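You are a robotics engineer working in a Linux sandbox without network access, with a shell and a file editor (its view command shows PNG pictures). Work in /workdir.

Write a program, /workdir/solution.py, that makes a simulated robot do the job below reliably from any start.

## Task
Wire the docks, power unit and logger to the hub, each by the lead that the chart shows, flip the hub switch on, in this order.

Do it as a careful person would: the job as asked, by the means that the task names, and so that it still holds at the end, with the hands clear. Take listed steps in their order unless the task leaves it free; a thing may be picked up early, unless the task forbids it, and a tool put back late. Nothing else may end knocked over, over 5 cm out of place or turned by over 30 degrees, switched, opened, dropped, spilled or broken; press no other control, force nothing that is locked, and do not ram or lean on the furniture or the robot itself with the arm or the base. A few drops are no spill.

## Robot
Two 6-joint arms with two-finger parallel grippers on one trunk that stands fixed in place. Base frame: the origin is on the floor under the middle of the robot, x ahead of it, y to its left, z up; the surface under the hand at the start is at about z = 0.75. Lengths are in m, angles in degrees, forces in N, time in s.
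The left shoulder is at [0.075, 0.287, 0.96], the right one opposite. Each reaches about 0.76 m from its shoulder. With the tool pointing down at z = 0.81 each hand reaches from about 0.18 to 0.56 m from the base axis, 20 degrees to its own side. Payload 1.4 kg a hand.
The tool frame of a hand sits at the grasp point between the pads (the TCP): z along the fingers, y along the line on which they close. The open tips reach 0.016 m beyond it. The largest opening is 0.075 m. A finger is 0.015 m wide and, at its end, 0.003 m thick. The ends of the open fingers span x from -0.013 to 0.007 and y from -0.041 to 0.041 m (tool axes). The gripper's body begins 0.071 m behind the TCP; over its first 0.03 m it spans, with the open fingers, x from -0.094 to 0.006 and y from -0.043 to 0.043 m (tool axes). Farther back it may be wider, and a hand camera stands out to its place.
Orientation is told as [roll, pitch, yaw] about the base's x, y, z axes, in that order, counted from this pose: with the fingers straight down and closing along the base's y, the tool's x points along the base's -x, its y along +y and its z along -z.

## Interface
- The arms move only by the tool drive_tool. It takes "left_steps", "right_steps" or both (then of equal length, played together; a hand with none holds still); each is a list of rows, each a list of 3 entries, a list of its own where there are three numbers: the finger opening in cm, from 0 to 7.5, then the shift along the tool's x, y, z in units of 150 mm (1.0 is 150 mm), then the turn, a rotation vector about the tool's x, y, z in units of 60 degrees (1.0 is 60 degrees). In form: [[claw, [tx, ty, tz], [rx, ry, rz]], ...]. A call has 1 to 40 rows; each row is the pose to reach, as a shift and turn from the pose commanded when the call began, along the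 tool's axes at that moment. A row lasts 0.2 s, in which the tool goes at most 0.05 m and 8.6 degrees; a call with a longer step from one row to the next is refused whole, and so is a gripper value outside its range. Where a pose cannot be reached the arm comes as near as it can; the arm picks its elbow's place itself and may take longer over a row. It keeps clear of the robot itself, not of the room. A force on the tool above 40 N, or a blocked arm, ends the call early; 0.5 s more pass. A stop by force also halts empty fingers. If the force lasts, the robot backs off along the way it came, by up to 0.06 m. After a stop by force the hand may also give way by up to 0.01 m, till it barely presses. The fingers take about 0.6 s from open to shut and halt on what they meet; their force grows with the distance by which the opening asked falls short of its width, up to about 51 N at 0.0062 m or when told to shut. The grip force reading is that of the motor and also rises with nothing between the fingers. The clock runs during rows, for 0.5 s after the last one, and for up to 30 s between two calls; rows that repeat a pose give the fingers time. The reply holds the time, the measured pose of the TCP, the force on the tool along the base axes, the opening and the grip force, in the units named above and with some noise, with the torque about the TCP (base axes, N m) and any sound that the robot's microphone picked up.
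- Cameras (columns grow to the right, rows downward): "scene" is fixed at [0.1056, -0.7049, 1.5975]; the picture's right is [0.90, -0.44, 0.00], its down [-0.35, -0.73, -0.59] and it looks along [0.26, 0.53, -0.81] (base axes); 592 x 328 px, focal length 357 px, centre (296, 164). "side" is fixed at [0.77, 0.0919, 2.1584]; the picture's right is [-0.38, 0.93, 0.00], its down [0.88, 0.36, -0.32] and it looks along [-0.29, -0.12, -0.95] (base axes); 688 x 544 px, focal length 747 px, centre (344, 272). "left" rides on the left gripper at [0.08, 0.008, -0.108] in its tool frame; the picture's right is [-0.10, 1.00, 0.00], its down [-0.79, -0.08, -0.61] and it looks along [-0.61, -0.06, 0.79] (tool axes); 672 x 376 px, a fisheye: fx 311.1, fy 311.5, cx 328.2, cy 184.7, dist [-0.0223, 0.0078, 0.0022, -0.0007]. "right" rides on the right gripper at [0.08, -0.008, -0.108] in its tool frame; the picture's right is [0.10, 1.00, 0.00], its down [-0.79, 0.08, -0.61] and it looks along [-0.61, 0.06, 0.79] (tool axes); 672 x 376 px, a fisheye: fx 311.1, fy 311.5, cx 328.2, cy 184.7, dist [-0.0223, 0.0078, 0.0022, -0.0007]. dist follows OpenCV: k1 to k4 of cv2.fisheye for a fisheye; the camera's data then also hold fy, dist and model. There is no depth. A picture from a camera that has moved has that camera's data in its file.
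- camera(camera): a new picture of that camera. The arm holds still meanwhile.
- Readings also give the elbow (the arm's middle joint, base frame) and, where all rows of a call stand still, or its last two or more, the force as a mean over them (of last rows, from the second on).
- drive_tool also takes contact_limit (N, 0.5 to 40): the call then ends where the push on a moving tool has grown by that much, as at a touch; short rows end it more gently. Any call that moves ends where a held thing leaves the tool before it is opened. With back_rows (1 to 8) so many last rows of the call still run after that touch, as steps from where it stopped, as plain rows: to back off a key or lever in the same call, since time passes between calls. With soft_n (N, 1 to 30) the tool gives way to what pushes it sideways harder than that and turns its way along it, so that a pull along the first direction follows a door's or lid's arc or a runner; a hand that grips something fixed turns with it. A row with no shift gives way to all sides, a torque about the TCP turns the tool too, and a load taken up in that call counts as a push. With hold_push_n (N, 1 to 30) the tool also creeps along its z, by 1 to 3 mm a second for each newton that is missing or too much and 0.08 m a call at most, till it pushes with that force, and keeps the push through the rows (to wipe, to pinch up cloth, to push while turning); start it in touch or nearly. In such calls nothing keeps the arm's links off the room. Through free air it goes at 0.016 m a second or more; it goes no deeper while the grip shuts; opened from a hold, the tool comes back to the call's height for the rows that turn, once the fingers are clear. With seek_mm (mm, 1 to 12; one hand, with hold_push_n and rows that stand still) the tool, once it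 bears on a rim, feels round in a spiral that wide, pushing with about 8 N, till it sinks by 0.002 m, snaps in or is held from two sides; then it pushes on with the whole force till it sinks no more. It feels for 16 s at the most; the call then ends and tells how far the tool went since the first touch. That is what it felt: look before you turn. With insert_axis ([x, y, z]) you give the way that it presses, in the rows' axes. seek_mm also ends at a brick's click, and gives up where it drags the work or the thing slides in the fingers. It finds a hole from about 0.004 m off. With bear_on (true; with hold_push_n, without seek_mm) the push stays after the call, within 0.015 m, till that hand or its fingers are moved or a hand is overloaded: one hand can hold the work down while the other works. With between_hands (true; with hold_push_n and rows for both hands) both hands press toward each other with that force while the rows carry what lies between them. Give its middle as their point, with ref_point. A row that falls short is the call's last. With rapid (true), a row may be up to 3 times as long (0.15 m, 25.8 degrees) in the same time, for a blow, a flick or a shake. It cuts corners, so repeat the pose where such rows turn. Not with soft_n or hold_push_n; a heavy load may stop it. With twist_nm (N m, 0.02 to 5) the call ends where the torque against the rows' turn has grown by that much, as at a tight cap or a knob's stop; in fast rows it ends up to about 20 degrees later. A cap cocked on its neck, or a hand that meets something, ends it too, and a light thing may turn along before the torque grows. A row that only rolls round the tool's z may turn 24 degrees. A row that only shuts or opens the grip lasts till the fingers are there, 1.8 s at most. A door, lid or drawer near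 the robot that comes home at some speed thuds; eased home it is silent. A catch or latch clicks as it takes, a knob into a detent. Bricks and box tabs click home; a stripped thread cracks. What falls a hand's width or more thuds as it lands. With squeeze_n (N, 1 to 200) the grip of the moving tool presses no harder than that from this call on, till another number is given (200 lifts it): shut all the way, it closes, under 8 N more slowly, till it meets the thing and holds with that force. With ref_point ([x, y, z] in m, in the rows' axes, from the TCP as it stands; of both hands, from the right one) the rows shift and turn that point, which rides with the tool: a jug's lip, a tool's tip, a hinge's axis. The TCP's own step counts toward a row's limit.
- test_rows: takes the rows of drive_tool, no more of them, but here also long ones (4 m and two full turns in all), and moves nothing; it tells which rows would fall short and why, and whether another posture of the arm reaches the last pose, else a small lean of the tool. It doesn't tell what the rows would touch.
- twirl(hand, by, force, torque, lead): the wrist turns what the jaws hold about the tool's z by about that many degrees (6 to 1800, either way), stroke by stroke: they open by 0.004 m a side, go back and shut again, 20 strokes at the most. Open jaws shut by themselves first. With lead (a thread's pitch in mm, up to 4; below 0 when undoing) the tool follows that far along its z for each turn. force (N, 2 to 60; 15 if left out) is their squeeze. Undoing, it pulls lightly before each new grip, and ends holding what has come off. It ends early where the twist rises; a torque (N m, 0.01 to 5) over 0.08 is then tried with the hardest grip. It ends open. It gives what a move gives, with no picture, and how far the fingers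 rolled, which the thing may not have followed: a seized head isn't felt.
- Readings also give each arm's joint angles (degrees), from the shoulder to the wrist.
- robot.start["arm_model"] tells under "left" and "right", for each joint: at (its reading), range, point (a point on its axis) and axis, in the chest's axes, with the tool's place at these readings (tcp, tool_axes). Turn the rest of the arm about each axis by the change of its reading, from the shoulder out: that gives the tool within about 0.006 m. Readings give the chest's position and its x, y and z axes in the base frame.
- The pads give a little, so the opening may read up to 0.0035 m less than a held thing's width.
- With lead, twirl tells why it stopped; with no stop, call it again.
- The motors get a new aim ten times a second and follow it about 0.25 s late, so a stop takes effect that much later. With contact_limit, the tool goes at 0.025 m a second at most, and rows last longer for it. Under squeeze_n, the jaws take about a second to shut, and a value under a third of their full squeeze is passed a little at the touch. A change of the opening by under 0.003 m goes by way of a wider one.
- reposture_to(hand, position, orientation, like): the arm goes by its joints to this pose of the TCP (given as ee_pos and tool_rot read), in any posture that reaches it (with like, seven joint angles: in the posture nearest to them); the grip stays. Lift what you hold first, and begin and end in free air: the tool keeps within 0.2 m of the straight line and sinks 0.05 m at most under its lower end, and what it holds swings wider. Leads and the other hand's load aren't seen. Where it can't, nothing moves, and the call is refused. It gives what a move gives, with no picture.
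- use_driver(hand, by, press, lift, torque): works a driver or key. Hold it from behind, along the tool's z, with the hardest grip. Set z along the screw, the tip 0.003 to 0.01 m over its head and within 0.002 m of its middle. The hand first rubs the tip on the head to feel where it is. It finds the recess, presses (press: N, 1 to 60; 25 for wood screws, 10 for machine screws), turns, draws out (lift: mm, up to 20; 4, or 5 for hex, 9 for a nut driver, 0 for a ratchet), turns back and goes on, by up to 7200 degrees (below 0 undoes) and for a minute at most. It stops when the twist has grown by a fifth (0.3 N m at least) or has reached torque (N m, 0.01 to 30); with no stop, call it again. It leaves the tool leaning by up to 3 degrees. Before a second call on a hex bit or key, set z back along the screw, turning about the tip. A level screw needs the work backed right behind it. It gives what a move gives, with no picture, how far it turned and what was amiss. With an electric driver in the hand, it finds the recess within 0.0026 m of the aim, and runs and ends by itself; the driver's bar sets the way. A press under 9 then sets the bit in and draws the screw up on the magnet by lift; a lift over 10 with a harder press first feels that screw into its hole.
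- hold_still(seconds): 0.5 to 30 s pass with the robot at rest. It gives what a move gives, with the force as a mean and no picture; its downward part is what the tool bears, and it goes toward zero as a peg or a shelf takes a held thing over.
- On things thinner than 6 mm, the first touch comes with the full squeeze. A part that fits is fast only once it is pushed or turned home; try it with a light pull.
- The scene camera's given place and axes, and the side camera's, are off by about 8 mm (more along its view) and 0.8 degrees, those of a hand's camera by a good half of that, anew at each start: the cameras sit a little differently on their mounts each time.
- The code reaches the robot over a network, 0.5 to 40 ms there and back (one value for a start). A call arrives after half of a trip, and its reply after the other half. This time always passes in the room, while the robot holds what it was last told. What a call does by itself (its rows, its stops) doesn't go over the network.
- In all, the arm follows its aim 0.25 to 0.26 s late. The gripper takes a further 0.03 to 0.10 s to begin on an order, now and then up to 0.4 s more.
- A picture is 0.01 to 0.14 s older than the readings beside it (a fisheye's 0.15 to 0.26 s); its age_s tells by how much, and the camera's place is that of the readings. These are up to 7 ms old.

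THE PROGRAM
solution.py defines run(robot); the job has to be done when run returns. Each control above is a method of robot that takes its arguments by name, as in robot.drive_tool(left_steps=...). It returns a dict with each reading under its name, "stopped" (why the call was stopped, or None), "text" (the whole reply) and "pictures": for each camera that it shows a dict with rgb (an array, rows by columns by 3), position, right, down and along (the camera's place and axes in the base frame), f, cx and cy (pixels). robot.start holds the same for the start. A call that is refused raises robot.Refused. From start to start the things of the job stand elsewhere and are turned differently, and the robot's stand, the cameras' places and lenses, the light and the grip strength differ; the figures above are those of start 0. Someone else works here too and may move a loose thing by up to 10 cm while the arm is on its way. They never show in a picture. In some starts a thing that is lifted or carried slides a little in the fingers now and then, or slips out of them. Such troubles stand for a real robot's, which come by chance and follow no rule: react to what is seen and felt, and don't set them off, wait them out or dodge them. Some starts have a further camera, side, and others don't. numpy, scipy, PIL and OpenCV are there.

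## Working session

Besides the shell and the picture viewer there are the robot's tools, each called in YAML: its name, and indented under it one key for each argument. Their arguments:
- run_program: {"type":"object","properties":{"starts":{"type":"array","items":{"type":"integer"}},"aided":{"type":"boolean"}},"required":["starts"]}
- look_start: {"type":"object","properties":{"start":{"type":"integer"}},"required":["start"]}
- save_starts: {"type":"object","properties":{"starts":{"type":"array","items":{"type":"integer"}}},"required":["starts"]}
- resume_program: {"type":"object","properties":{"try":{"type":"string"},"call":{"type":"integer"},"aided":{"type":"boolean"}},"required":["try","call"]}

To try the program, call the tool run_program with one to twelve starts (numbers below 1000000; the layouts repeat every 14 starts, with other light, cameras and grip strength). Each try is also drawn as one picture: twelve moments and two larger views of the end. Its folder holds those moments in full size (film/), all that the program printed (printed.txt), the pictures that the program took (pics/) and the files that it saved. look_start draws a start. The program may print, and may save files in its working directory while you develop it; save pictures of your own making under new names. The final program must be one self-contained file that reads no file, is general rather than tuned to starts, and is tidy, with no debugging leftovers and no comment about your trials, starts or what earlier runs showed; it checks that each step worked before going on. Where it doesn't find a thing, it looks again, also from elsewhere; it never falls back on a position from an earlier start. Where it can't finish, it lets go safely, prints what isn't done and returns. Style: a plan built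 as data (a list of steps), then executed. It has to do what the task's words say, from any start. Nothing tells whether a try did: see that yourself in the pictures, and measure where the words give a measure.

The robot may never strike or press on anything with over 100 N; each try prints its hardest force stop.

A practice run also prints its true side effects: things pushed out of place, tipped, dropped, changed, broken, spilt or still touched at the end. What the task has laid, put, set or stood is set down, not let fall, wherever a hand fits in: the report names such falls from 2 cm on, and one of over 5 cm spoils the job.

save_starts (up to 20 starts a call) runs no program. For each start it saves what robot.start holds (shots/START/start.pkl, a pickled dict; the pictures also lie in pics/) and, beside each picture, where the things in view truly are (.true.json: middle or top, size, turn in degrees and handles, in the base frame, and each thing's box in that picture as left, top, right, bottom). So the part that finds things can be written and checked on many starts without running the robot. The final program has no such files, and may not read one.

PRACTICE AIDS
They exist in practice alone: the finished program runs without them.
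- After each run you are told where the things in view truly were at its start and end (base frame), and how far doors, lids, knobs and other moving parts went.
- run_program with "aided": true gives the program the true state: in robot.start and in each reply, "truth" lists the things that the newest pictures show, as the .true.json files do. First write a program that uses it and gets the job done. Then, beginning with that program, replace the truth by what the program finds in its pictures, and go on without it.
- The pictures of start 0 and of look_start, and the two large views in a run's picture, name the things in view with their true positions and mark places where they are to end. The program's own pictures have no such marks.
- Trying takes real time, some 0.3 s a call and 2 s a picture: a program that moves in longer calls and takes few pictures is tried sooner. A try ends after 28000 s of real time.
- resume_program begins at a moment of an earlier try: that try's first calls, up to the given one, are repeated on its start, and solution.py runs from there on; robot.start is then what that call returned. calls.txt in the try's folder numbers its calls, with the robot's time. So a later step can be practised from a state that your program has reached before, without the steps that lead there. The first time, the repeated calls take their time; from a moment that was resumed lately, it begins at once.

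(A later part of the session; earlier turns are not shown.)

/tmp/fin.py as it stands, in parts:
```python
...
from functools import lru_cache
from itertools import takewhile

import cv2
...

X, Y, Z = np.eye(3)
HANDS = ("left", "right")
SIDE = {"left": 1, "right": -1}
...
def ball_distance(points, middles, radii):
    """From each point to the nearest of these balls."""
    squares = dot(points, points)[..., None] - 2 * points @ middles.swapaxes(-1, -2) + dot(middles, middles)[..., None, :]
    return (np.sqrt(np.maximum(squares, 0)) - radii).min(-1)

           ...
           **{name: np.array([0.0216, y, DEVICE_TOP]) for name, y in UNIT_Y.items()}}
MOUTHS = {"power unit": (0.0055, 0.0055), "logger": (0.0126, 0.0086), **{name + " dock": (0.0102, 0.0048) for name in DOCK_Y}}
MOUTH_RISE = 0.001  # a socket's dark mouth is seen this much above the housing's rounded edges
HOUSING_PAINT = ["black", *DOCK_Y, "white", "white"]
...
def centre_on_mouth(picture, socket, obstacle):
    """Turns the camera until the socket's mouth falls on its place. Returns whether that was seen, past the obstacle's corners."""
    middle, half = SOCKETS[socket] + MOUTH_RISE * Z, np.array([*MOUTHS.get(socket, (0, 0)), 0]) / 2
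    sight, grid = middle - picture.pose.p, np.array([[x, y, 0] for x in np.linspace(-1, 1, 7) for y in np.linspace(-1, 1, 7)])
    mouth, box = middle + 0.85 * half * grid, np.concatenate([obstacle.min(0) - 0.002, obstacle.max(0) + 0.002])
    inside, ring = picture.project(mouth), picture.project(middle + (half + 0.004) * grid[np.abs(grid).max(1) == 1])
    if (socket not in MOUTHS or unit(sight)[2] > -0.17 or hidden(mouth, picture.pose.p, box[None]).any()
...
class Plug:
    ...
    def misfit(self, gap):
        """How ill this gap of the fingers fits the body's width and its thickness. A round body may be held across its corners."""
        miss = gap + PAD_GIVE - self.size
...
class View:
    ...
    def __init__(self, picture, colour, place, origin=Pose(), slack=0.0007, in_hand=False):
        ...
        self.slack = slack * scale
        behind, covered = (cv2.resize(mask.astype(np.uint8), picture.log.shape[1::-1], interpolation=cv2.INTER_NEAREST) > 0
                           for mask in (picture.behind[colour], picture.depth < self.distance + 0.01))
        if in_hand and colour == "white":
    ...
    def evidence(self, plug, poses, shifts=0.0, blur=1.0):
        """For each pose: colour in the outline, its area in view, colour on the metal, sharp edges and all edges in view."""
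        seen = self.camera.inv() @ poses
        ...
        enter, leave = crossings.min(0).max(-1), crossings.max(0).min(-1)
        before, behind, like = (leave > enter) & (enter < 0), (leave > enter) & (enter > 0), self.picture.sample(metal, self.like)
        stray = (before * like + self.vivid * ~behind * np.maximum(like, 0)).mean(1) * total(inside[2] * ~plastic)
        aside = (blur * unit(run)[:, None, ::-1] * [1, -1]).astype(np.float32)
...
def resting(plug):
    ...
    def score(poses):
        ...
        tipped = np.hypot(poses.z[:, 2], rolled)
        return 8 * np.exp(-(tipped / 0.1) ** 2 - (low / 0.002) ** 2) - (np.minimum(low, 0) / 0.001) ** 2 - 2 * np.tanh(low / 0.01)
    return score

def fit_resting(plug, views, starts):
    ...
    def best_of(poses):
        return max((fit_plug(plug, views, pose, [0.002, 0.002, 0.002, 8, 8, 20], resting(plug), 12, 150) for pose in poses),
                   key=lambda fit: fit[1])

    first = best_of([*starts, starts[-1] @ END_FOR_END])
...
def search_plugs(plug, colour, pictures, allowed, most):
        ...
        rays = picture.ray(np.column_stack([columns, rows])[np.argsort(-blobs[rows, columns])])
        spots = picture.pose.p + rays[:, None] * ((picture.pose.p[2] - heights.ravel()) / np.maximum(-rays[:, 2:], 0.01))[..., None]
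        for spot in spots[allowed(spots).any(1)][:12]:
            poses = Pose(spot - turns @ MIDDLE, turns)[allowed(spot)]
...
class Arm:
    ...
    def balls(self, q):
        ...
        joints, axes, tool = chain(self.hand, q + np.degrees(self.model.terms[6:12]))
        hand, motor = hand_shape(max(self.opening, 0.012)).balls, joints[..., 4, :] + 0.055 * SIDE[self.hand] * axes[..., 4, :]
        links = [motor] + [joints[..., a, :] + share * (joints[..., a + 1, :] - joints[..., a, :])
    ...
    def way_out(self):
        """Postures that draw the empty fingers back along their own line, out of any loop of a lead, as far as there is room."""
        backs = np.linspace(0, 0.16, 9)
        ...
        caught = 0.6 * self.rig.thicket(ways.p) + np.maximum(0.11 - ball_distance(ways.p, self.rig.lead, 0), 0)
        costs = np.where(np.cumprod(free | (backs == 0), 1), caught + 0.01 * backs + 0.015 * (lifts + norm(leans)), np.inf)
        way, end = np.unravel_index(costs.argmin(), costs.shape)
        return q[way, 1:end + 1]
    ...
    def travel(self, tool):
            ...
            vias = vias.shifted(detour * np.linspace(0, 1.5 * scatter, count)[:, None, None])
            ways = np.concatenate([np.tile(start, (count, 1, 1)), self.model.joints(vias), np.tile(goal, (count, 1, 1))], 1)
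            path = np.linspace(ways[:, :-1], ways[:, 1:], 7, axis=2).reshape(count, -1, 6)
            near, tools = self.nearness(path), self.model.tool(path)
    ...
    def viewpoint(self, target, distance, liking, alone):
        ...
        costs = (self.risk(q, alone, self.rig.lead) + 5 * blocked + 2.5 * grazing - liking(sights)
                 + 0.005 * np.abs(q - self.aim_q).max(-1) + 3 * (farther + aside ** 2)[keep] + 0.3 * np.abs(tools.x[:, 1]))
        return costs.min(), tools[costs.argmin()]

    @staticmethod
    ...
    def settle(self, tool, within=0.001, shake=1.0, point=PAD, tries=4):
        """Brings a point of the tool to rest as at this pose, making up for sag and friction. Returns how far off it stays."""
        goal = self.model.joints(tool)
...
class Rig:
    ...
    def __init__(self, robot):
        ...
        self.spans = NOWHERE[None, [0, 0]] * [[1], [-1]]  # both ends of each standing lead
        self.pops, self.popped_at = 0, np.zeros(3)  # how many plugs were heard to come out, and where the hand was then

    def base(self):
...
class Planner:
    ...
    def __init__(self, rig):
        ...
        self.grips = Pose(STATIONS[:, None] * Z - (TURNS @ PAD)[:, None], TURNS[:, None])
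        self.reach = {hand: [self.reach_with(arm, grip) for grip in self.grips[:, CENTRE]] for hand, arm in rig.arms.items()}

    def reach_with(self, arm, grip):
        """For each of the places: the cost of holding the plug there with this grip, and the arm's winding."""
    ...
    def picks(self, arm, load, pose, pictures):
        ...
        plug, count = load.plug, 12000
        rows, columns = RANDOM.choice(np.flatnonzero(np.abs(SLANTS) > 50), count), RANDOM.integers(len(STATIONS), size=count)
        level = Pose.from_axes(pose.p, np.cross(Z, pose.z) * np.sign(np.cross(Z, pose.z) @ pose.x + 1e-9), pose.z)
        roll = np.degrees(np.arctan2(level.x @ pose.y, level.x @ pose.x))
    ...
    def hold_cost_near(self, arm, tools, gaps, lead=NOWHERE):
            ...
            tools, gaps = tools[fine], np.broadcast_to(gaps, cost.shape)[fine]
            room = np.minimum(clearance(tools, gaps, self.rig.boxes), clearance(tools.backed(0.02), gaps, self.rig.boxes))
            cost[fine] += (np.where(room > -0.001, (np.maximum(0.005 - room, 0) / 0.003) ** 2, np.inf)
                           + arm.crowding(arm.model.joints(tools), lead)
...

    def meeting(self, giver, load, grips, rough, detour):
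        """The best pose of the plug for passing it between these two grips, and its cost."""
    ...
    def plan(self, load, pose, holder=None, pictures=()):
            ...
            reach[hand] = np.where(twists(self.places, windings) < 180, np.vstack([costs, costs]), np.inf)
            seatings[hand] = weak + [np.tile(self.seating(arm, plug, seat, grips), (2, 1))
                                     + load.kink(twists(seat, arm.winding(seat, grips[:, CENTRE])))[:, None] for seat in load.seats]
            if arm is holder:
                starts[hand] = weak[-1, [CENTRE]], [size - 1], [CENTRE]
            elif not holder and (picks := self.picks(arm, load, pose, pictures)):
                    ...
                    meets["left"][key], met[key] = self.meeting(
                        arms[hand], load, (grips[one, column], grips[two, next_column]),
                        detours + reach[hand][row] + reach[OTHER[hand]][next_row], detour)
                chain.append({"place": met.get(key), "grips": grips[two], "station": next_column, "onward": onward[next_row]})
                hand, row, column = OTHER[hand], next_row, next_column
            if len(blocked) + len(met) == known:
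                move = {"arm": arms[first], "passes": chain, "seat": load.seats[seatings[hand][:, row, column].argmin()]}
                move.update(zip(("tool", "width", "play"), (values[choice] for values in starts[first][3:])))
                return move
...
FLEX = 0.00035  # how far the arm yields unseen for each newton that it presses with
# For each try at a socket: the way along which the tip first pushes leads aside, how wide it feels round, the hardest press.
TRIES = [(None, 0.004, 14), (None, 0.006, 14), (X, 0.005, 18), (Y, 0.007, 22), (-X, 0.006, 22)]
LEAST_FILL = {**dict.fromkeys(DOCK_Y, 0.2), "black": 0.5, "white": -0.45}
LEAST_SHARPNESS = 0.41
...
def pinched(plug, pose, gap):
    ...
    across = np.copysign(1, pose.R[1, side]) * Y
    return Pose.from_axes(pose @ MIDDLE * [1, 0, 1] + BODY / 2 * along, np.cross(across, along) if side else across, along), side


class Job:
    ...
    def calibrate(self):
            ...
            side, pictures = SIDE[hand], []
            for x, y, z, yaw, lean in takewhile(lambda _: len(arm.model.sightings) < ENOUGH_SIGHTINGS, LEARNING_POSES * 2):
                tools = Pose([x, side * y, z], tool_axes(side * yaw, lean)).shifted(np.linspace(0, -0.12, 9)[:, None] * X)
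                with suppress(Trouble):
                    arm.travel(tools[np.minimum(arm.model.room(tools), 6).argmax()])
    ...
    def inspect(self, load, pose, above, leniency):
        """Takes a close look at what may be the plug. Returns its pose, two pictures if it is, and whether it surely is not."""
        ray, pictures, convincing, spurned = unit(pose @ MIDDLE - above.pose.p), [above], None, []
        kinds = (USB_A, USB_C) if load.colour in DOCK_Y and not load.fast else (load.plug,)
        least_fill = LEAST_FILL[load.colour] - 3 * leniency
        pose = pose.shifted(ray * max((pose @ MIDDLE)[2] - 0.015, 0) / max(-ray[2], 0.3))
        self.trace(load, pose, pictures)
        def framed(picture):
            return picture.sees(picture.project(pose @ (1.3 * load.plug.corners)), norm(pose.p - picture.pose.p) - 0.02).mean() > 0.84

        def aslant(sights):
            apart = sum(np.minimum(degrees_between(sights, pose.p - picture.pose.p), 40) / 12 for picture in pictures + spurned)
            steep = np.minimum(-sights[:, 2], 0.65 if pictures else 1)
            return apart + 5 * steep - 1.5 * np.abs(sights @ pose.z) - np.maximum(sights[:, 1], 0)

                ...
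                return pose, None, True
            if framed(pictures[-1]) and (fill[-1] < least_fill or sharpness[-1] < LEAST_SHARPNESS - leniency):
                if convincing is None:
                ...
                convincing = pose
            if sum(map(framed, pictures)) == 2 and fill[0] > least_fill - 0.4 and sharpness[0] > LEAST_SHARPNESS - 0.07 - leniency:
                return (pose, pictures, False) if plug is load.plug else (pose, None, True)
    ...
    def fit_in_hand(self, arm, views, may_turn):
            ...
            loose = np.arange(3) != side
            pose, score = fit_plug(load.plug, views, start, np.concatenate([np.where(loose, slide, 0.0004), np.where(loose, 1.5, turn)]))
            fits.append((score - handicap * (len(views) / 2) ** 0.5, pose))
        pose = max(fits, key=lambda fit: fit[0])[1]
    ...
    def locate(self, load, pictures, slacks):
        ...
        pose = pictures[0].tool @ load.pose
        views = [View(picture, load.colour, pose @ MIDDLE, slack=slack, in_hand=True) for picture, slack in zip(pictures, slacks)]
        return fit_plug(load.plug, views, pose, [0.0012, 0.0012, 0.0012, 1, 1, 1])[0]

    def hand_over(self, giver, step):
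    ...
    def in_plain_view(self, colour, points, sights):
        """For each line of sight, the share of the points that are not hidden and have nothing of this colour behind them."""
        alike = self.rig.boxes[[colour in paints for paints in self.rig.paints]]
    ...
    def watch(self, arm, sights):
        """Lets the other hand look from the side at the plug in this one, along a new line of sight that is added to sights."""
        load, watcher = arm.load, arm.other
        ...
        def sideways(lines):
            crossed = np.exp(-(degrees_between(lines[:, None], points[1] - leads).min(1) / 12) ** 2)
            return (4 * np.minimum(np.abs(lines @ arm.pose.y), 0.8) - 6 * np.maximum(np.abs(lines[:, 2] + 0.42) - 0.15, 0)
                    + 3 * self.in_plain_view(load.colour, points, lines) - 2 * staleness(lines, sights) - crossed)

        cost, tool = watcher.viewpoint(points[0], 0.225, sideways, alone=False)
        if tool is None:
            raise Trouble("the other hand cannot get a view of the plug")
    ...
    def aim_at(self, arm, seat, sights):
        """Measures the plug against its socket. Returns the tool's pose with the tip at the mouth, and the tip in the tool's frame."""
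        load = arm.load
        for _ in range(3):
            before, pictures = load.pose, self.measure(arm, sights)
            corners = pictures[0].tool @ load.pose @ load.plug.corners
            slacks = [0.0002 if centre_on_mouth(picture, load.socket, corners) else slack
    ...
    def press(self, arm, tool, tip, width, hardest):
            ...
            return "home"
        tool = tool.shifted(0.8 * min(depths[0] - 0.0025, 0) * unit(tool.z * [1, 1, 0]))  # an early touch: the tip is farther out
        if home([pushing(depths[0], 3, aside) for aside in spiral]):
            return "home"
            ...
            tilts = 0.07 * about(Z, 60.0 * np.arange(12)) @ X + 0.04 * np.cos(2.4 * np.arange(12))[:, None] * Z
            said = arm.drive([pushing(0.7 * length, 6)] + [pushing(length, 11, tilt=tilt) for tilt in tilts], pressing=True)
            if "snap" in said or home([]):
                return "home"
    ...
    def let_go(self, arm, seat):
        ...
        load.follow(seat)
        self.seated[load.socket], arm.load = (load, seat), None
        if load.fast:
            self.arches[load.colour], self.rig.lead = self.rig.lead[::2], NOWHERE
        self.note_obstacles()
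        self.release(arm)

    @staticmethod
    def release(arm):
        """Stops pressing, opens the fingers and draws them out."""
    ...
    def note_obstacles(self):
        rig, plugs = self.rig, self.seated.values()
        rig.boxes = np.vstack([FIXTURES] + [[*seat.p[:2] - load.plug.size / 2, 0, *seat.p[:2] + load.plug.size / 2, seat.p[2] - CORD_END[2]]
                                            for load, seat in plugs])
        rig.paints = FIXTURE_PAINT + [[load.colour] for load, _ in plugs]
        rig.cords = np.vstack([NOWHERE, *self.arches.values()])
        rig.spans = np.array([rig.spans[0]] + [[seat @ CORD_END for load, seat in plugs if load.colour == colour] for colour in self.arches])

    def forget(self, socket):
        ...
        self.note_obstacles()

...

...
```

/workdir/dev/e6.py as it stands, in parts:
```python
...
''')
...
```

```bash
cd /workdir; cp -r src bak/src_10; cd dev; cat > e1_tmp.py <<'EOF'
from c1 import *
B,C,D,GE='b_picture','c_bench','d_plug','a_geom'
rep(GE,'''    squares = dot(points, points)[..., None] - 2 * points @ middles.swapaxes(-1, -2) + dot(middles, middles)[..., None, :]
''','''    squares = (dot(points, points)[..., None] - 2 * points @ middles.swapaxes(-1, -2)
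               + dot(middles, middles)[..., None, :])
''')
rep(GE,'''X, Y, Z = np.eye(3)
''','''cv2.setNumThreads(1)

X, Y, Z = np.eye(3)
''')
rep(C,'''"logger": (0.0126, 0.0086), **{name''','''"logger": (0.0126, 0.0086),
          **{name''')
rep(C,'''    """Turns the camera until the socket's mouth falls on its place. Returns whether that was seen, past the obstacle's corners."""
''','''    """Turns the camera until the socket's mouth falls on its place.

    Returns whether the mouth was seen past the obstacle, which is given by its corners.
    """
''')
rep(C,'''    sight, grid = middle - picture.pose.p, np.array(''','''    sight = middle - picture.pose.p
    grid = np.array(''')
rep(D,'''"""How ill this gap of the fingers fits the body's width and its thickness. A round body may be held across its corners."""''',
'''"""How ill a gap of the fingers fits the body's width and thickness. A barrel may be held by its corners."""''')
rep(D,'''        behind, covered = (cv2.resize(mask.astype(np.uint8), picture.log.shape[1::-1], interpolation=cv2.INTER_NEAREST) > 0
''','''        size = picture.log.shape[1::-1]
        behind, covered = (cv2.resize(mask.astype(np.uint8), size, interpolation=cv2.INTER_NEAREST) > 0
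''')
rep(D,'"""For each pose: colour in the outline, its area in view, colour on the metal, sharp edges and all edges in view."""',
 '"""For each pose, of what is in view: colour in the outline, area, colour on the metal, sharp and all edges."""')
rep(D,'''        before, behind, like = (leave > enter) & (enter < 0), (leave > enter) & (enter > 0), self.picture.sample(metal, self.like)
''','''        before, behind = (leave > enter) & (enter < 0), (leave > enter) & (enter > 0)
        like = self.picture.sample(metal, self.like)
''')
rep(D,'''        return 8 * np.exp(-(tipped / 0.1) ** 2 - (low / 0.002) ** 2) - (np.minimum(low, 0) / 0.001) ** 2 - 2 * np.tanh(low / 0.01)
''','''        flat = np.exp(-(tipped / 0.1) ** 2 - (low / 0.002) ** 2)
        return 8 * flat - (np.minimum(low, 0) / 0.001) ** 2 - 2 * np.tanh(low / 0.01)
''')
rep(D,'''        return max((fit_plug(plug, views, pose, [0.002, 0.002, 0.002, 8, 8, 20], resting(plug), 12, 150) for pose in poses),
                   key=lambda fit: fit[1])
''','''        fits = [fit_plug(plug, views, pose, [0.002, 0.002, 0.002, 8, 8, 20], resting(plug), 12, 150) for pose in poses]
        return max(fits, key=lambda fit: fit[1])
''')
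rep(D,'''        spots = picture.pose.p + rays[:, None] * ((picture.pose.p[2] - heights.ravel()) / np.maximum(-rays[:, 2:], 0.01))[..., None]
''','''        ranges = (picture.pose.p[2] - heights.ravel()) / np.maximum(-rays[:, 2:], 0.01)
        spots = picture.pose.p + rays[:, None] * ranges[..., None]
''')
rep(A,'''        hand, motor = hand_shape(max(self.opening, 0.012)).balls, joints''','''        hand = hand_shape(max(self.opening, 0.012)).balls
        motor = joints''')
rep(A,'"""Postures that draw the empty fingers back along their own line, out of any loop of a lead, as far as there is room."""',
 '"""Postures that draw the empty fingers back along their own line, out of any loop of a lead."""')
rep(A,'''        costs = np.where(np.cumprod(free | (backs == 0), 1), caught + 0.01 * backs + 0.015 * (lifts + norm(leans)), np.inf)
''','''        passable = np.cumprod(free | (backs == 0), 1)
        costs = np.where(passable, caught + 0.01 * backs + 0.015 * (lifts + norm(leans)), np.inf)
''')
rep(A,'''            ways = np.concatenate([np.tile(start, (count, 1, 1)), self.model.joints(vias), np.tile(goal, (count, 1, 1))], 1)
''','''            ways = np.hstack([np.tile(start, (count, 1, 1)), self.model.joints(vias), np.tile(goal, (count, 1, 1))])
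''')
rep(A,'''                 + 0.005 * np.abs(q - self.aim_q).max(-1) + 3 * (farther + aside ** 2)[keep] + 0.3 * np.abs(tools.x[:, 1]))
''','''                 + 0.005 * np.abs(q - self.aim_q).max(-1) + 3 * (farther + aside ** 2)[keep]
                 + 0.3 * np.abs(tools.x[:, 1]))
''')
rep(A,'"""Brings a point of the tool to rest as at this pose, making up for sag and friction. Returns how far off it stays."""',
 '"""Brings a point of the tool to rest as at this pose, despite sag and friction. Returns how far off it is."""')
rep(A,'''        self.pops, self.popped_at = 0, np.zeros(3)  # how many plugs were heard to come out, and where the hand was then
''','''        self.pops = 0  # how many plugs were heard to come out
        self.popped_at = np.zeros(3)  # where the hand was then
''')
rep(F,'''        self.reach = {hand: [self.reach_with(arm, grip) for grip in self.grips[:, CENTRE]] for hand, arm in rig.arms.items()}
''','''        self.reach = {hand: [self.reach_with(arm, grip) for grip in self.grips[:, CENTRE]]
                      for hand, arm in rig.arms.items()}
''')
rep(F,'''        rows, columns = RANDOM.choice(np.flatnonzero(np.abs(SLANTS) > 50), count), RANDOM.integers(len(STATIONS), size=count)
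''','''        rows = RANDOM.choice(np.flatnonzero(np.abs(SLANTS) > 50), count)
        columns = RANDOM.integers(len(STATIONS), size=count)
''')
rep(F,'''            room = np.minimum(clearance(tools, gaps, self.rig.boxes), clearance(tools.backed(0.02), gaps, self.rig.boxes))
''','''            room = np.minimum(*(clearance(tools.backed(back), gaps, self.rig.boxes) for back in (0, 0.02)))
''')
rep(F,'''            seatings[hand] = weak + [np.tile(self.seating(arm, plug, seat, grips), (2, 1))
                                     + load.kink(twists(seat, arm.winding(seat, grips[:, CENTRE])))[:, None] for seat in load.seats]
''','''            seatings[hand] = weak + [np.tile(self.seating(arm, plug, seat, grips), (2, 1))
                                     + load.kink(twists(seat, arm.winding(seat, grips[:, CENTRE])))[:, None]
                                     for seat in load.seats]
''')
rep(F,'''"grips": grips[two], "station": next_column, "onward": onward[next_row]})''','''"grips": grips[two], "station": next_column,
                              "onward": onward[next_row]})''')
rep(F,'''                move = {"arm": arms[first], "passes": chain, "seat": load.seats[seatings[hand][:, row, column].argmin()]}
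''','''                seat = load.seats[seatings[hand][:, row, column].argmin()]
                move = {"arm": arms[first], "passes": chain, "seat": seat}
''')
rep(F,'def meeting(self, giver, load, grips, rough, detour):','def meeting(self, giver, grips, rough, detour):')
rep(F,'arms[hand], load, (grips[one, column]','arms[hand], (grips[one, column]')
rep(G,'''# For each try at a socket: the way along which the tip first pushes leads aside, how wide it feels round, the hardest press.
''','''# For each try at a socket: the way along which the tip first pushes leads aside, how wide it feels round,
# and the hardest press.
''')
rep(G,'''    return Pose.from_axes(pose @ MIDDLE * [1, 0, 1] + BODY / 2 * along, np.cross(across, along) if side else across, along), side
''','''    face = pose @ MIDDLE * [1, 0, 1] + BODY / 2 * along
    return Pose.from_axes(face, np.cross(across, along) if side else across, along), side
''')
rep(G,'''            for x, y, z, yaw, lean in takewhile(lambda _: len(arm.model.sightings) < ENOUGH_SIGHTINGS, LEARNING_POSES * 2):
                tools = Pose([x, side * y, z], tool_axes(side * yaw, lean)).shifted(np.linspace(0, -0.12, 9)[:, None] * X)
''','''            for x, y, z, yaw, lean in LEARNING_POSES * 2:
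                if len(arm.model.sightings) >= ENOUGH_SIGHTINGS:
                    break
                tools = Pose([x, side * y, z] + np.linspace(0, -0.12, 9)[:, None] * X, tool_axes(side * yaw, lean))
''')
rep(GE,'from itertools import takewhile\n','')
rep(G,'''        """Takes a close look at what may be the plug. Returns its pose, two pictures if it is, and whether it surely is not."""
''','''        """Takes a close look at what may be the plug.

        Returns its pose, two pictures of it if it is the plug, and whether it surely is not.
        """
''')
rep(G,'''            return picture.sees(picture.project(pose @ (1.3 * load.plug.corners)), norm(pose.p - picture.pose.p) - 0.02).mean() > 0.84
''','''            pixels = picture.project(pose @ (1.3 * load.plug.corners))
            return picture.sees(pixels, norm(pose.p - picture.pose.p) - 0.02).mean() > 0.84
''')
rep(G,'''            apart = sum(np.minimum(degrees_between(sights, pose.p - picture.pose.p), 40) / 12 for picture in pictures + spurned)
''','''            apart = sum(np.minimum(degrees_between(sights, pose.p - picture.pose.p), 40) / 12
                        for picture in pictures + spurned)
''')
rep(G,'''        least_fill = LEAST_FILL[load.colour] - 3 * leniency
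''','''        least_fill, least_sharpness = LEAST_FILL[load.colour] - 3 * leniency, LEAST_SHARPNESS - leniency
''')
rep(G,'sharpness[-1] < LEAST_SHARPNESS - leniency):','sharpness[-1] < least_sharpness):')
rep(G,'sharpness[0] > LEAST_SHARPNESS - 0.07 - leniency:','sharpness[0] > least_sharpness - 0.07:')
rep(G,'''            pose, score = fit_plug(load.plug, views, start, np.concatenate([np.where(loose, slide, 0.0004), np.where(loose, 1.5, turn)]))
''','''            spread = np.concatenate([np.where(loose, slide, 0.0004), np.where(loose, 1.5, turn)])
            pose, score = fit_plug(load.plug, views, start, spread)
''')
rep(G,'''        views = [View(picture, load.colour, pose @ MIDDLE, slack=slack, in_hand=True) for picture, slack in zip(pictures, slacks)]
''','''        views = [View(picture, load.colour, pose @ MIDDLE, slack=slack, in_hand=True)
                 for picture, slack in zip(pictures, slacks)]
''')
rep(G,'"""For each line of sight, the share of the points that are not hidden and have nothing of this colour behind them."""',
 '"""For each line of sight, the share of the points that are in view with nothing of this colour behind them."""')
rep(G,'"""Lets the other hand look from the side at the plug in this one, along a new line of sight that is added to sights."""',
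 '"""Lets the other hand look at the plug in this one along a new line of sight, which is added to sights."""')
rep(G,'''            return (4 * np.minimum(np.abs(lines @ arm.pose.y), 0.8) - 6 * np.maximum(np.abs(lines[:, 2] + 0.42) - 0.15, 0)
''','''            steep = np.maximum(np.abs(lines[:, 2] + 0.42) - 0.15, 0)
            return (4 * np.minimum(np.abs(lines @ arm.pose.y), 0.8) - 6 * steep
''')
rep(G,'''        cost, tool = watcher.viewpoint(points[0], 0.225, sideways, alone=False)
        note('watch', round(cost, 1), ''','''        tool = watcher.viewpoint(points[0], 0.225, sideways, alone=False)[1]
        note('watch', ''')
rep(G,'''        """Measures the plug against its socket. Returns the tool's pose with the tip at the mouth, and the tip in the tool's frame."""
''','''        """Measures the plug against its socket.

        Returns the tool's pose with the tip at the mouth, and the tip in the tool's frame.
        """
''')
rep(G,'''        tool = tool.shifted(0.8 * min(depths[0] - 0.0025, 0) * unit(tool.z * [1, 1, 0]))  # an early touch: the tip is farther out
''','''        early = max(0.0025 - depths[0], 0)  # an early touch means that the tip stands farther out
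        tool = tool.shifted(-0.8 * early * unit(tool.z * [1, 1, 0]))
''')
rep(G,'''            said = arm.drive([pushing(0.7 * length, 6)] + [pushing(length, 11, tilt=tilt) for tilt in tilts], pressing=True)
''','''            rocking = [pushing(length, 11, tilt=tilt) for tilt in tilts]
            said = arm.drive([pushing(0.7 * length, 6), *rocking], pressing=True)
''')
rep(G,'''        rig.boxes = np.vstack([FIXTURES] + [[*seat.p[:2] - load.plug.size / 2, 0, *seat.p[:2] + load.plug.size / 2, seat.p[2] - CORD_END[2]]
                                            for load, seat in plugs])
''','''        boxes = [[*seat.p[:2] - load.plug.size / 2, 0, *seat.p[:2] + load.plug.size / 2, seat.p[2] - CORD_END[2]]
                 for load, seat in plugs]
        rig.boxes = np.vstack([FIXTURES, *boxes])
''')
rep(G,'''        rig.spans = np.array([rig.spans[0]] + [[seat @ CORD_END for load, seat in plugs if load.colour == colour] for colour in self.arches])
''','''        rig.spans = np.array([rig.spans[0]] + [[seat @ CORD_END for load, seat in plugs if load.colour == colour]
                                               for colour in self.arches])
''')
rep(G,'"""Grips the plug in this socket, in such a way that it can be pressed home. Returns the arm, or None if no plug is there."""',
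 '"""Grips the plug in this socket so that it can be pressed home. Returns the arm, or None if it is gone."""')
rep(G,'''        costs = {arm: self.planner.seating(arm, load.plug, seat, grips) + weakness(load.plug, grips) for arm in self.arms.values()}
''','''        costs = {arm: self.planner.seating(arm, load.plug, seat, grips) + weakness(load.plug, grips)
                 for arm in self.arms.values()}
''')
rep(G,'"""Lifts the lead until it hangs, free of any that lay on it, and lets its far end down in the open, away from the socket."""',
 '"""Lifts the lead until it hangs free of the others, and lets its far end down in the open."""')
rep(G,'''        costs = (self.planner.hold_cost(arm, tools) + cramp(arm.model.room(lowered)) + 3 * np.maximum(-plugs.z[:, 2], 0)
                 + 2 * tools.z[:, 2] - 2 * plugs.z @ unit(socket - far) + 0.005 * np.abs(arm.model.joints(tools) - arm.q).max(-1))
''','''        costs = (self.planner.hold_cost(arm, tools) + cramp(arm.model.room(lowered))
                 + 3 * np.maximum(-plugs.z[:, 2], 0) + 2 * tools.z[:, 2] - 2 * plugs.z @ unit(socket - far)
                 + 0.005 * np.abs(arm.model.joints(tools) - arm.q).max(-1))
''')
rep(G,'"""Sets the plug down in front of the hub, so that a loose lead lies straight and well within the table\'s edge."""',
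 '"""Sets the plug down in front of the hub, so that a loose lead lies straight and far from the table\'s edge."""')
rep(G,'''        tools = above_table(tools.shifted((0.007 - (tools @ load.pose @ load.plug.corners)[..., 2].min(1))[:, None] * Z), arm.gap + PLAY)
''','''        lowest = (tools @ load.pose @ load.plug.corners)[..., 2].min(1)
        tools = above_table(tools.shifted((0.007 - lowest)[:, None] * Z), arm.gap + PLAY)
''')
rep(G,'''                 + 3 * np.abs(plugs.z[:, 2]) + 2 * dot(plugs.z, unit(load.far - plugs.p)) + 5 * norm(tools.p - arm.pose.p))
''','''                 + 3 * np.abs(plugs.z[:, 2]) + 2 * dot(plugs.z, unit(load.far - plugs.p))
                 + 5 * norm(tools.p - arm.pose.p))
''')
rep(G,'''            costs += 5 * norm(tails - load.far) + 60 * norm(np.maximum(np.abs(tails[:, :2] + [0.12, 0]) - [0.04, 0.42], 0))
''','''            astray = norm(np.maximum(np.abs(tails[:, :2] + [0.12, 0]) - [0.04, 0.42], 0))
            costs += 5 * norm(tails - load.far) + 60 * astray
''')
rep(G,'"""Takes the plug in hand one move nearer to its socket. One that sits badly is set down, to be picked up anew."""',
 '"""Takes the plug in hand one move nearer to its socket, or sets it down if it sits badly."""')
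rep(G,'''        """Accounts for the plugs that were heard to come out, by trying the doubtful ones: ill seen, small, or near the noise."""
        sureness = {socket: self.sureness(socket) - 0.1 * (load.plug is USB_C) + 0.8 * min(norm(seat.p - self.rig.popped_at), 0.25)
''','''        """Accounts for the plugs that were heard to come out, by trying those ill seen, small, or near the noise."""
        sureness = {socket: (self.sureness(socket) - 0.1 * (load.plug is USB_C)
                             + 0.8 * min(norm(seat.p - self.rig.popped_at), 0.25))
''')
rep(G,'"""The plug to see to next. After every other failure that is the lead\'s other one, even if it is in its socket."""',
 '"""The plug to see to next. After every second failure that is the lead\'s other one, even if it is seated."""')
rep(G,'''                load.spot, load.far, load.fast = (SOCKETS[load.socket] if mate.fast else mate.far) * [1, 1, 0], seat @ CORD_END, True
''','''                load.spot = (SOCKETS[load.socket] if mate.fast else mate.far) * [1, 1, 0]
                load.far, load.fast = seat @ CORD_END, True
''')
rep(G,'''        arm.drive([arm.pressing(tool.shifted(share * (way * X + 0.002 * ahead)), PAD, share ** 0.5 * force * ahead) + arm.sag
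''','''        stroke = way * X + 0.002 * ahead
        arm.drive([arm.pressing(tool.shifted(share * stroke), PAD, share ** 0.5 * force * ahead) + arm.sag
''')
# status messages
rep(G,'''        self.seated[load.socket], arm.load = (load, seat), None
''','''        self.seated[load.socket], arm.load = (load, seat), None
        print(f"The {load.colour} lead is in the socket {load.socket}.")
''')
rep(G,'''        self.arches.pop(self.seated.pop(socket)[0].colour, None)
''','''        print(f"The socket {socket} is empty again.")
        self.arches.pop(self.seated.pop(socket)[0].colour, None)
''')
rep(G,'''                note('TROUBLE', why())  #D
                glance(self.rig, 'trouble')  #D
''','''                print(f"Setback: {trouble}.")
                note('TROUBLE', why())  #D
                glance(self.rig, 'trouble')  #D
''')
rep(G,'''        self.release(arm)
        return "snap" in said
''','''        self.release(arm)
        print(f"The plug in the socket {socket}", "was loose and is home again." if "snap" in said else "is firm.")
        return "snap" in said
''')
EOF
python3 e1_tmp.py; rm e1_tmp.py; ../src/final.sh /tmp/fin.py; python3 names.py /tmp/fin.py; python3 /tmp/ul.py; awk 'length>120' /tmp/fin.py; ls; ls ../runs/038_start34 ../runs/038_start31
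```

```text
unused ['DEVICE_TOP', 'run']
unused methods ['calibrate', 'switch_on', 'wire']
unused attrs []
unknown attrs []
_all.py
base.py
c1.py
c10.py
c11.py
c12.py
c2.py
c9.py
cal1.py
cal2.py
cal3.py
cal4.py
ch1.py
ch2.py
ch3.py
ch4.py
dk.py
dm.py
ds.py
e1.py
e2.py
e3.py
e4.py
e5.py
e6.py
e7.py
ed.py
far.py
fit.py
fr.py
fr2.py
full.py
gf.py
gl.py
gp.py
heard.py
hovers.pkl
kin.py
lay.py
lg.py
lib.py
m1.pkl
m1.py
m2.py
m3.py
mask_left.npy
mask_right.npy
mk.sh
mont.py
ms.py
ms2.py
n.sh
names.py
ob.py
ortho.py
orthos.pkl
p1.py
p2.py
p3.py
pg.py
pick.py
pk.py
pp.py
r1.pkl
r1.py
sh.py
sm.py
so.py
st1.py
st2.py
st3.py
state0.pkl
state1.pkl
state2.pkl
state3.pkl
state4.pkl
t.py
t1.py
t10.py
t11.py
t12.py
t13.pkl
t13.py
t14.py
t15.py
t2.py
t3.py
t4.py
t5.py
t6.py
t7.py
t8.py
t9.py
tb.pkl
tb.py
tb2.py
tb3.py
tb4.py
tips.pkl
tk.py
tr.py
u1.py
u2.py
u3.py
u4.py
u5.py
u6.py
u7.py
u8.py
u9.py
v1.py
v10.py
v2.py
v3.py
v4.py
v5.py
v6.py
v7.py
v8.py
v9.py
w1.py
wg.pkl
wg.py
white.pkl
wv.py
x1.py
x2.py
x3.py
x4.py
xc.py
y1.py
y2.py
y3.py
y4.py
y5.py
y6.py
y7.py
z1.py
z10.py
z2.py
z3.py
z4.py
z5.py
z6.py
z7.py
z8.py
z9.py
zoom.py
../runs/038_start31:
calls.txt
film
film.png
glance
log.pkl
notes.txt
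pics
printed.txt
show
solution.py
state_0_63.pkl
state_10_1054.pkl
state_11_1169.pkl
state_12_1260.pkl
state_1_155.pkl
state_2_285.pkl
state_3_366.pkl
state_4_447.pkl
state_5_536.pkl
state_6_640.pkl
state_7_727.pkl
state_8_841.pkl
state_9_928.pkl

../runs/038_start34:
calls.txt
film
film.png
glance
log.pkl
notes.txt
pics
printed.txt
show
solution.py
state_0_63.pkl
state_10_1020.pkl
state_11_1162.pkl
state_12_1268.pkl
state_1_154.pkl
state_2_239.pkl
state_3_311.pkl
state_4_415.pkl
state_5_498.pkl
state_6_585.pkl
state_7_688.pkl
state_8_804.pkl
state_9_872.pkl
```

save_starts:
  starts: [31,41]

```text
shots/31: start.pkl, pics/000_scene.true.json, pics/000_right.true.json, pics/000_left.true.json, pics/000_side.true.json
shots/41: start.pkl, pics/000_scene.true.json, pics/000_right.true.json, pics/000_left.true.json, pics/000_side.true.json
```

```bash
cd /workdir; src/mk.sh ''; cat > dev/replay.py <<'EOF'
import sys,pickle,os,importlib.util,numpy as np,tempfile
run,start=sys.argv[1],int(sys.argv[2]); src=sys.argv[3] if len(sys.argv)>3 else '/workdir/solution.py'
os.chdir(tempfile.mkdtemp())
spec=importlib.util.spec_from_file_location('s',src); S=importlib.util.module_from_spec(spec); spec.loader.exec_module(S)
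f=open(f'/workdir/runs/{run}_start{start}/log.pkl','rb')
def flat(a): return np.array([x for k in sorted(a) if k.endswith('steps') for r in a[k] for x in [r[0],*r[1],*r[2]]])
class R(S.Fake):
    class Refused(Exception): pass
    def __getattr__(s,name):
        def call(**a):
            n,nm,b,r=pickle.load(f)
            if nm!=name or flat(a).shape!=flat(b).shape or (len(flat(a)) and np.abs(flat(a)-flat(b)).max()>2e-3):
                print('DIVERGED at',n,name,nm, np.abs(flat(a)-flat(b)).max() if flat(a).shape==flat(b).shape and len(flat(a)) else ''); os.system('tail -5 notes.txt'); os._exit(0)
            return r
        return call
del S.Fake.camera
S.show=lambda *a:None
S.run(R(start))
EOF
(timeout 560 python3 -u dev/replay.py 038 31 > /tmp/r31.txt 2>&1 &) ; timeout 560 python3 -u dev/replay.py 038 41 > /tmp/r41.txt 2>&1; sleep 5; tail -n 25 /tmp/r31.txt /tmp/r41.txt
```

```text
==> /tmp/r31.txt <==
The yellow lead is in the socket 2.
The yellow lead is in the socket yellow dock.
The green lead is in the socket 3.
The green lead is in the socket green dock.
The red lead is in the socket 1.
The red lead is in the socket red dock.
The blue lead is in the socket 4.
The blue lead is in the socket blue dock.

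==> /tmp/r41.txt <==
The yellow lead is in the socket 2.
The yellow lead is in the socket yellow dock.
The green lead is in the socket 3.
The green lead is in the socket green dock.
The red lead is in the socket 1.
The red lead is in the socket red dock.
The blue lead is in the socket 4.
Setback: the fingers are 0.0 mm apart, which does not fit the plug.
Setback: the fingers are 1.0 mm apart, which does not fit the plug.
The blue lead is in the socket blue dock.
The black lead is in the socket POWER.
DIVERGED at 857 test_rows camera 
[851 120s] left settle [-0.4  0.7 -0.6] [0. 0. 0. 0. 0. 0.]
[853 120s] left settle [-0.1  0.6  0.5] [0. 0. 0. 0. 0. 0.]
[855 120s] left settle [0.2 1.  0.4] [ 0.08  0.05 -0.   -0.06 -0.09  0.01]
[855 120s] at grasp [0.2 1.  0.5]mm [ 0.1 -0.   0.1]deg
[856 120s] gap 13.9
```

```bash
sleep 45; tail -n 8 /tmp/r31.txt; pgrep -f replay.py
```

```text
The red lead is in the socket 1.
The red lead is in the socket red dock.
The blue lead is in the socket 4.
The blue lead is in the socket blue dock.
The black lead is in the socket POWER.
Setback: the black plug has turned in the fingers.
The black lead is in the socket power unit.
The white lead is in the socket logger.
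16856
16859
```

```bash
cd /workdir/dev; tail -n 4 /tmp/r31.txt; cat > e1_tmp.py <<'EOF'
from c1 import *
rep(G,'''print(f"The {load.colour} lead is in the socket {load.socket}.")''','''print(f"Plugged the {load.colour} lead into '{load.socket}'.")''')
rep(G,'''print(f"The socket {socket} is empty again.")''','''print(f"The socket '{socket}' is empty again.")''')
rep(G,'''print(f"The plug in the socket {socket}", "was''','''print(f"The plug in '{socket}'", "was''')
rep(G,'''did not go into the socket {load.socket}")''','''did not go into '{load.socket}'")''')
rep(G,'''did not get into the socket {load.socket}")''','''did not get into '{load.socket}'")''')
rep(G,'''no hand can take the plug in the socket {socket}")''','''no hand can take the plug in '{socket}'")''')
rep(G,'''slid off the plug in the socket {socket}")''','''slid off the plug in '{socket}'")''')
rep(G,'''        with suppress(Trouble):
            self.empty_hands()
            if self.holder:''','''        with suppress(*SETBACKS):
            self.empty_hands()
            if self.holder:''')
rep(G,'''        except SETBACKS as trouble:
            job.let_go_safely()''','''        except Exception as trouble:
            job.let_go_safely()''')
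EOF
python3 e1_tmp.py; rm e1_tmp.py; pkill -f replay.py; cd ..; src/final.sh; python3 dev/names.py solution.py; head -30 solution.py; tail -32 solution.py; grep -n -i -E "note\(|glance|show\(|debug|#D|open\(|pickle" solution.py; cp -r src bak/src_11; cp solution.py bak/final_1.py
```

```text
The black lead is in the socket power unit.
The white lead is in the socket logger.
The white lead is in the socket DATA.
seated 12 calls 1297 time 180 cpu 179 MB 671
unused ['DEVICE_TOP', 'run']
unused methods ['calibrate', 'switch_on', 'wire']
unused attrs []
unknown attrs []
"""Wires the docks, the power unit and the logger to the hub, then switches the hub on.

PLAN, at the end of this file, lists the steps, and Job carries them out. The hands' cameras first
find the devices, which also tells where the hands truly are. For each plug the robot then
  1. finds it on the table by its colour and shape, and picks it up,
  2. passes it from hand to hand until it is held so that it can go in upright,
  3. measures it in the fingers and against its socket, with both hands' cameras,
  4. presses it in until it is heard to snap.
A plug that is dropped, or heard to come out again, is put back before the job goes on.

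Lengths are in metres, forces in newtons, and angles in degrees but for rotation vectors.
"""
import re
from contextlib import suppress
from functools import lru_cache

import cv2
import numpy as np
from scipy.ndimage import maximum_filter, uniform_filter
from scipy.spatial import ConvexHull
from scipy.spatial.transform import Rotation

cv2.setNumThreads(1)

X, Y, Z = np.eye(3)
HANDS = ("left", "right")
SIDE = {"left": 1, "right": -1}
OTHER = {"left": "right", "right": "left"}
RANDOM = np.random.default_rng(0)

        """Ends a job that cannot be finished: sets down or lets go of what is held, and withdraws."""
        with suppress(*SETBACKS):
            self.empty_hands()
            if self.holder:
                self.holder.grip(OPEN / 2)
                self.holder.load = None
            self.withdraw()


PLAN = [
    ("calibrate",),
    ("wire", "yellow", (USB_A, "2"), (USB_C, "yellow dock")),
    ("wire", "green", (USB_A, "3"), (USB_C, "green dock")),
    ("wire", "red", (USB_A, "1"), (USB_C, "red dock")),
    ("wire", "blue", (USB_A, "4"), (USB_C, "blue dock")),
    ("wire", "black", (BARREL, "POWER"), (BARREL, "power unit")),
    ("wire", "white", (USB_B, "DATA"), (USB_B, "logger")),
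    ("switch_on",),
]


def run(robot):
    job = Job(robot)
    for index, (step, *arguments) in enumerate(PLAN):
        try:
            getattr(job, step)(*arguments)
        except Exception as trouble:
            job.let_go_safely()
            print(f"Stopped: {trouble}. Not done:", ", ".join(" ".join(left[:2]) for left in PLAN[index:]))
            print("Sockets still empty:", ", ".join(socket for socket in SOCKETS if socket not in job.seated) or "none")
            return
    print("All six leads snapped in at both ends, and the switch is on.")
```

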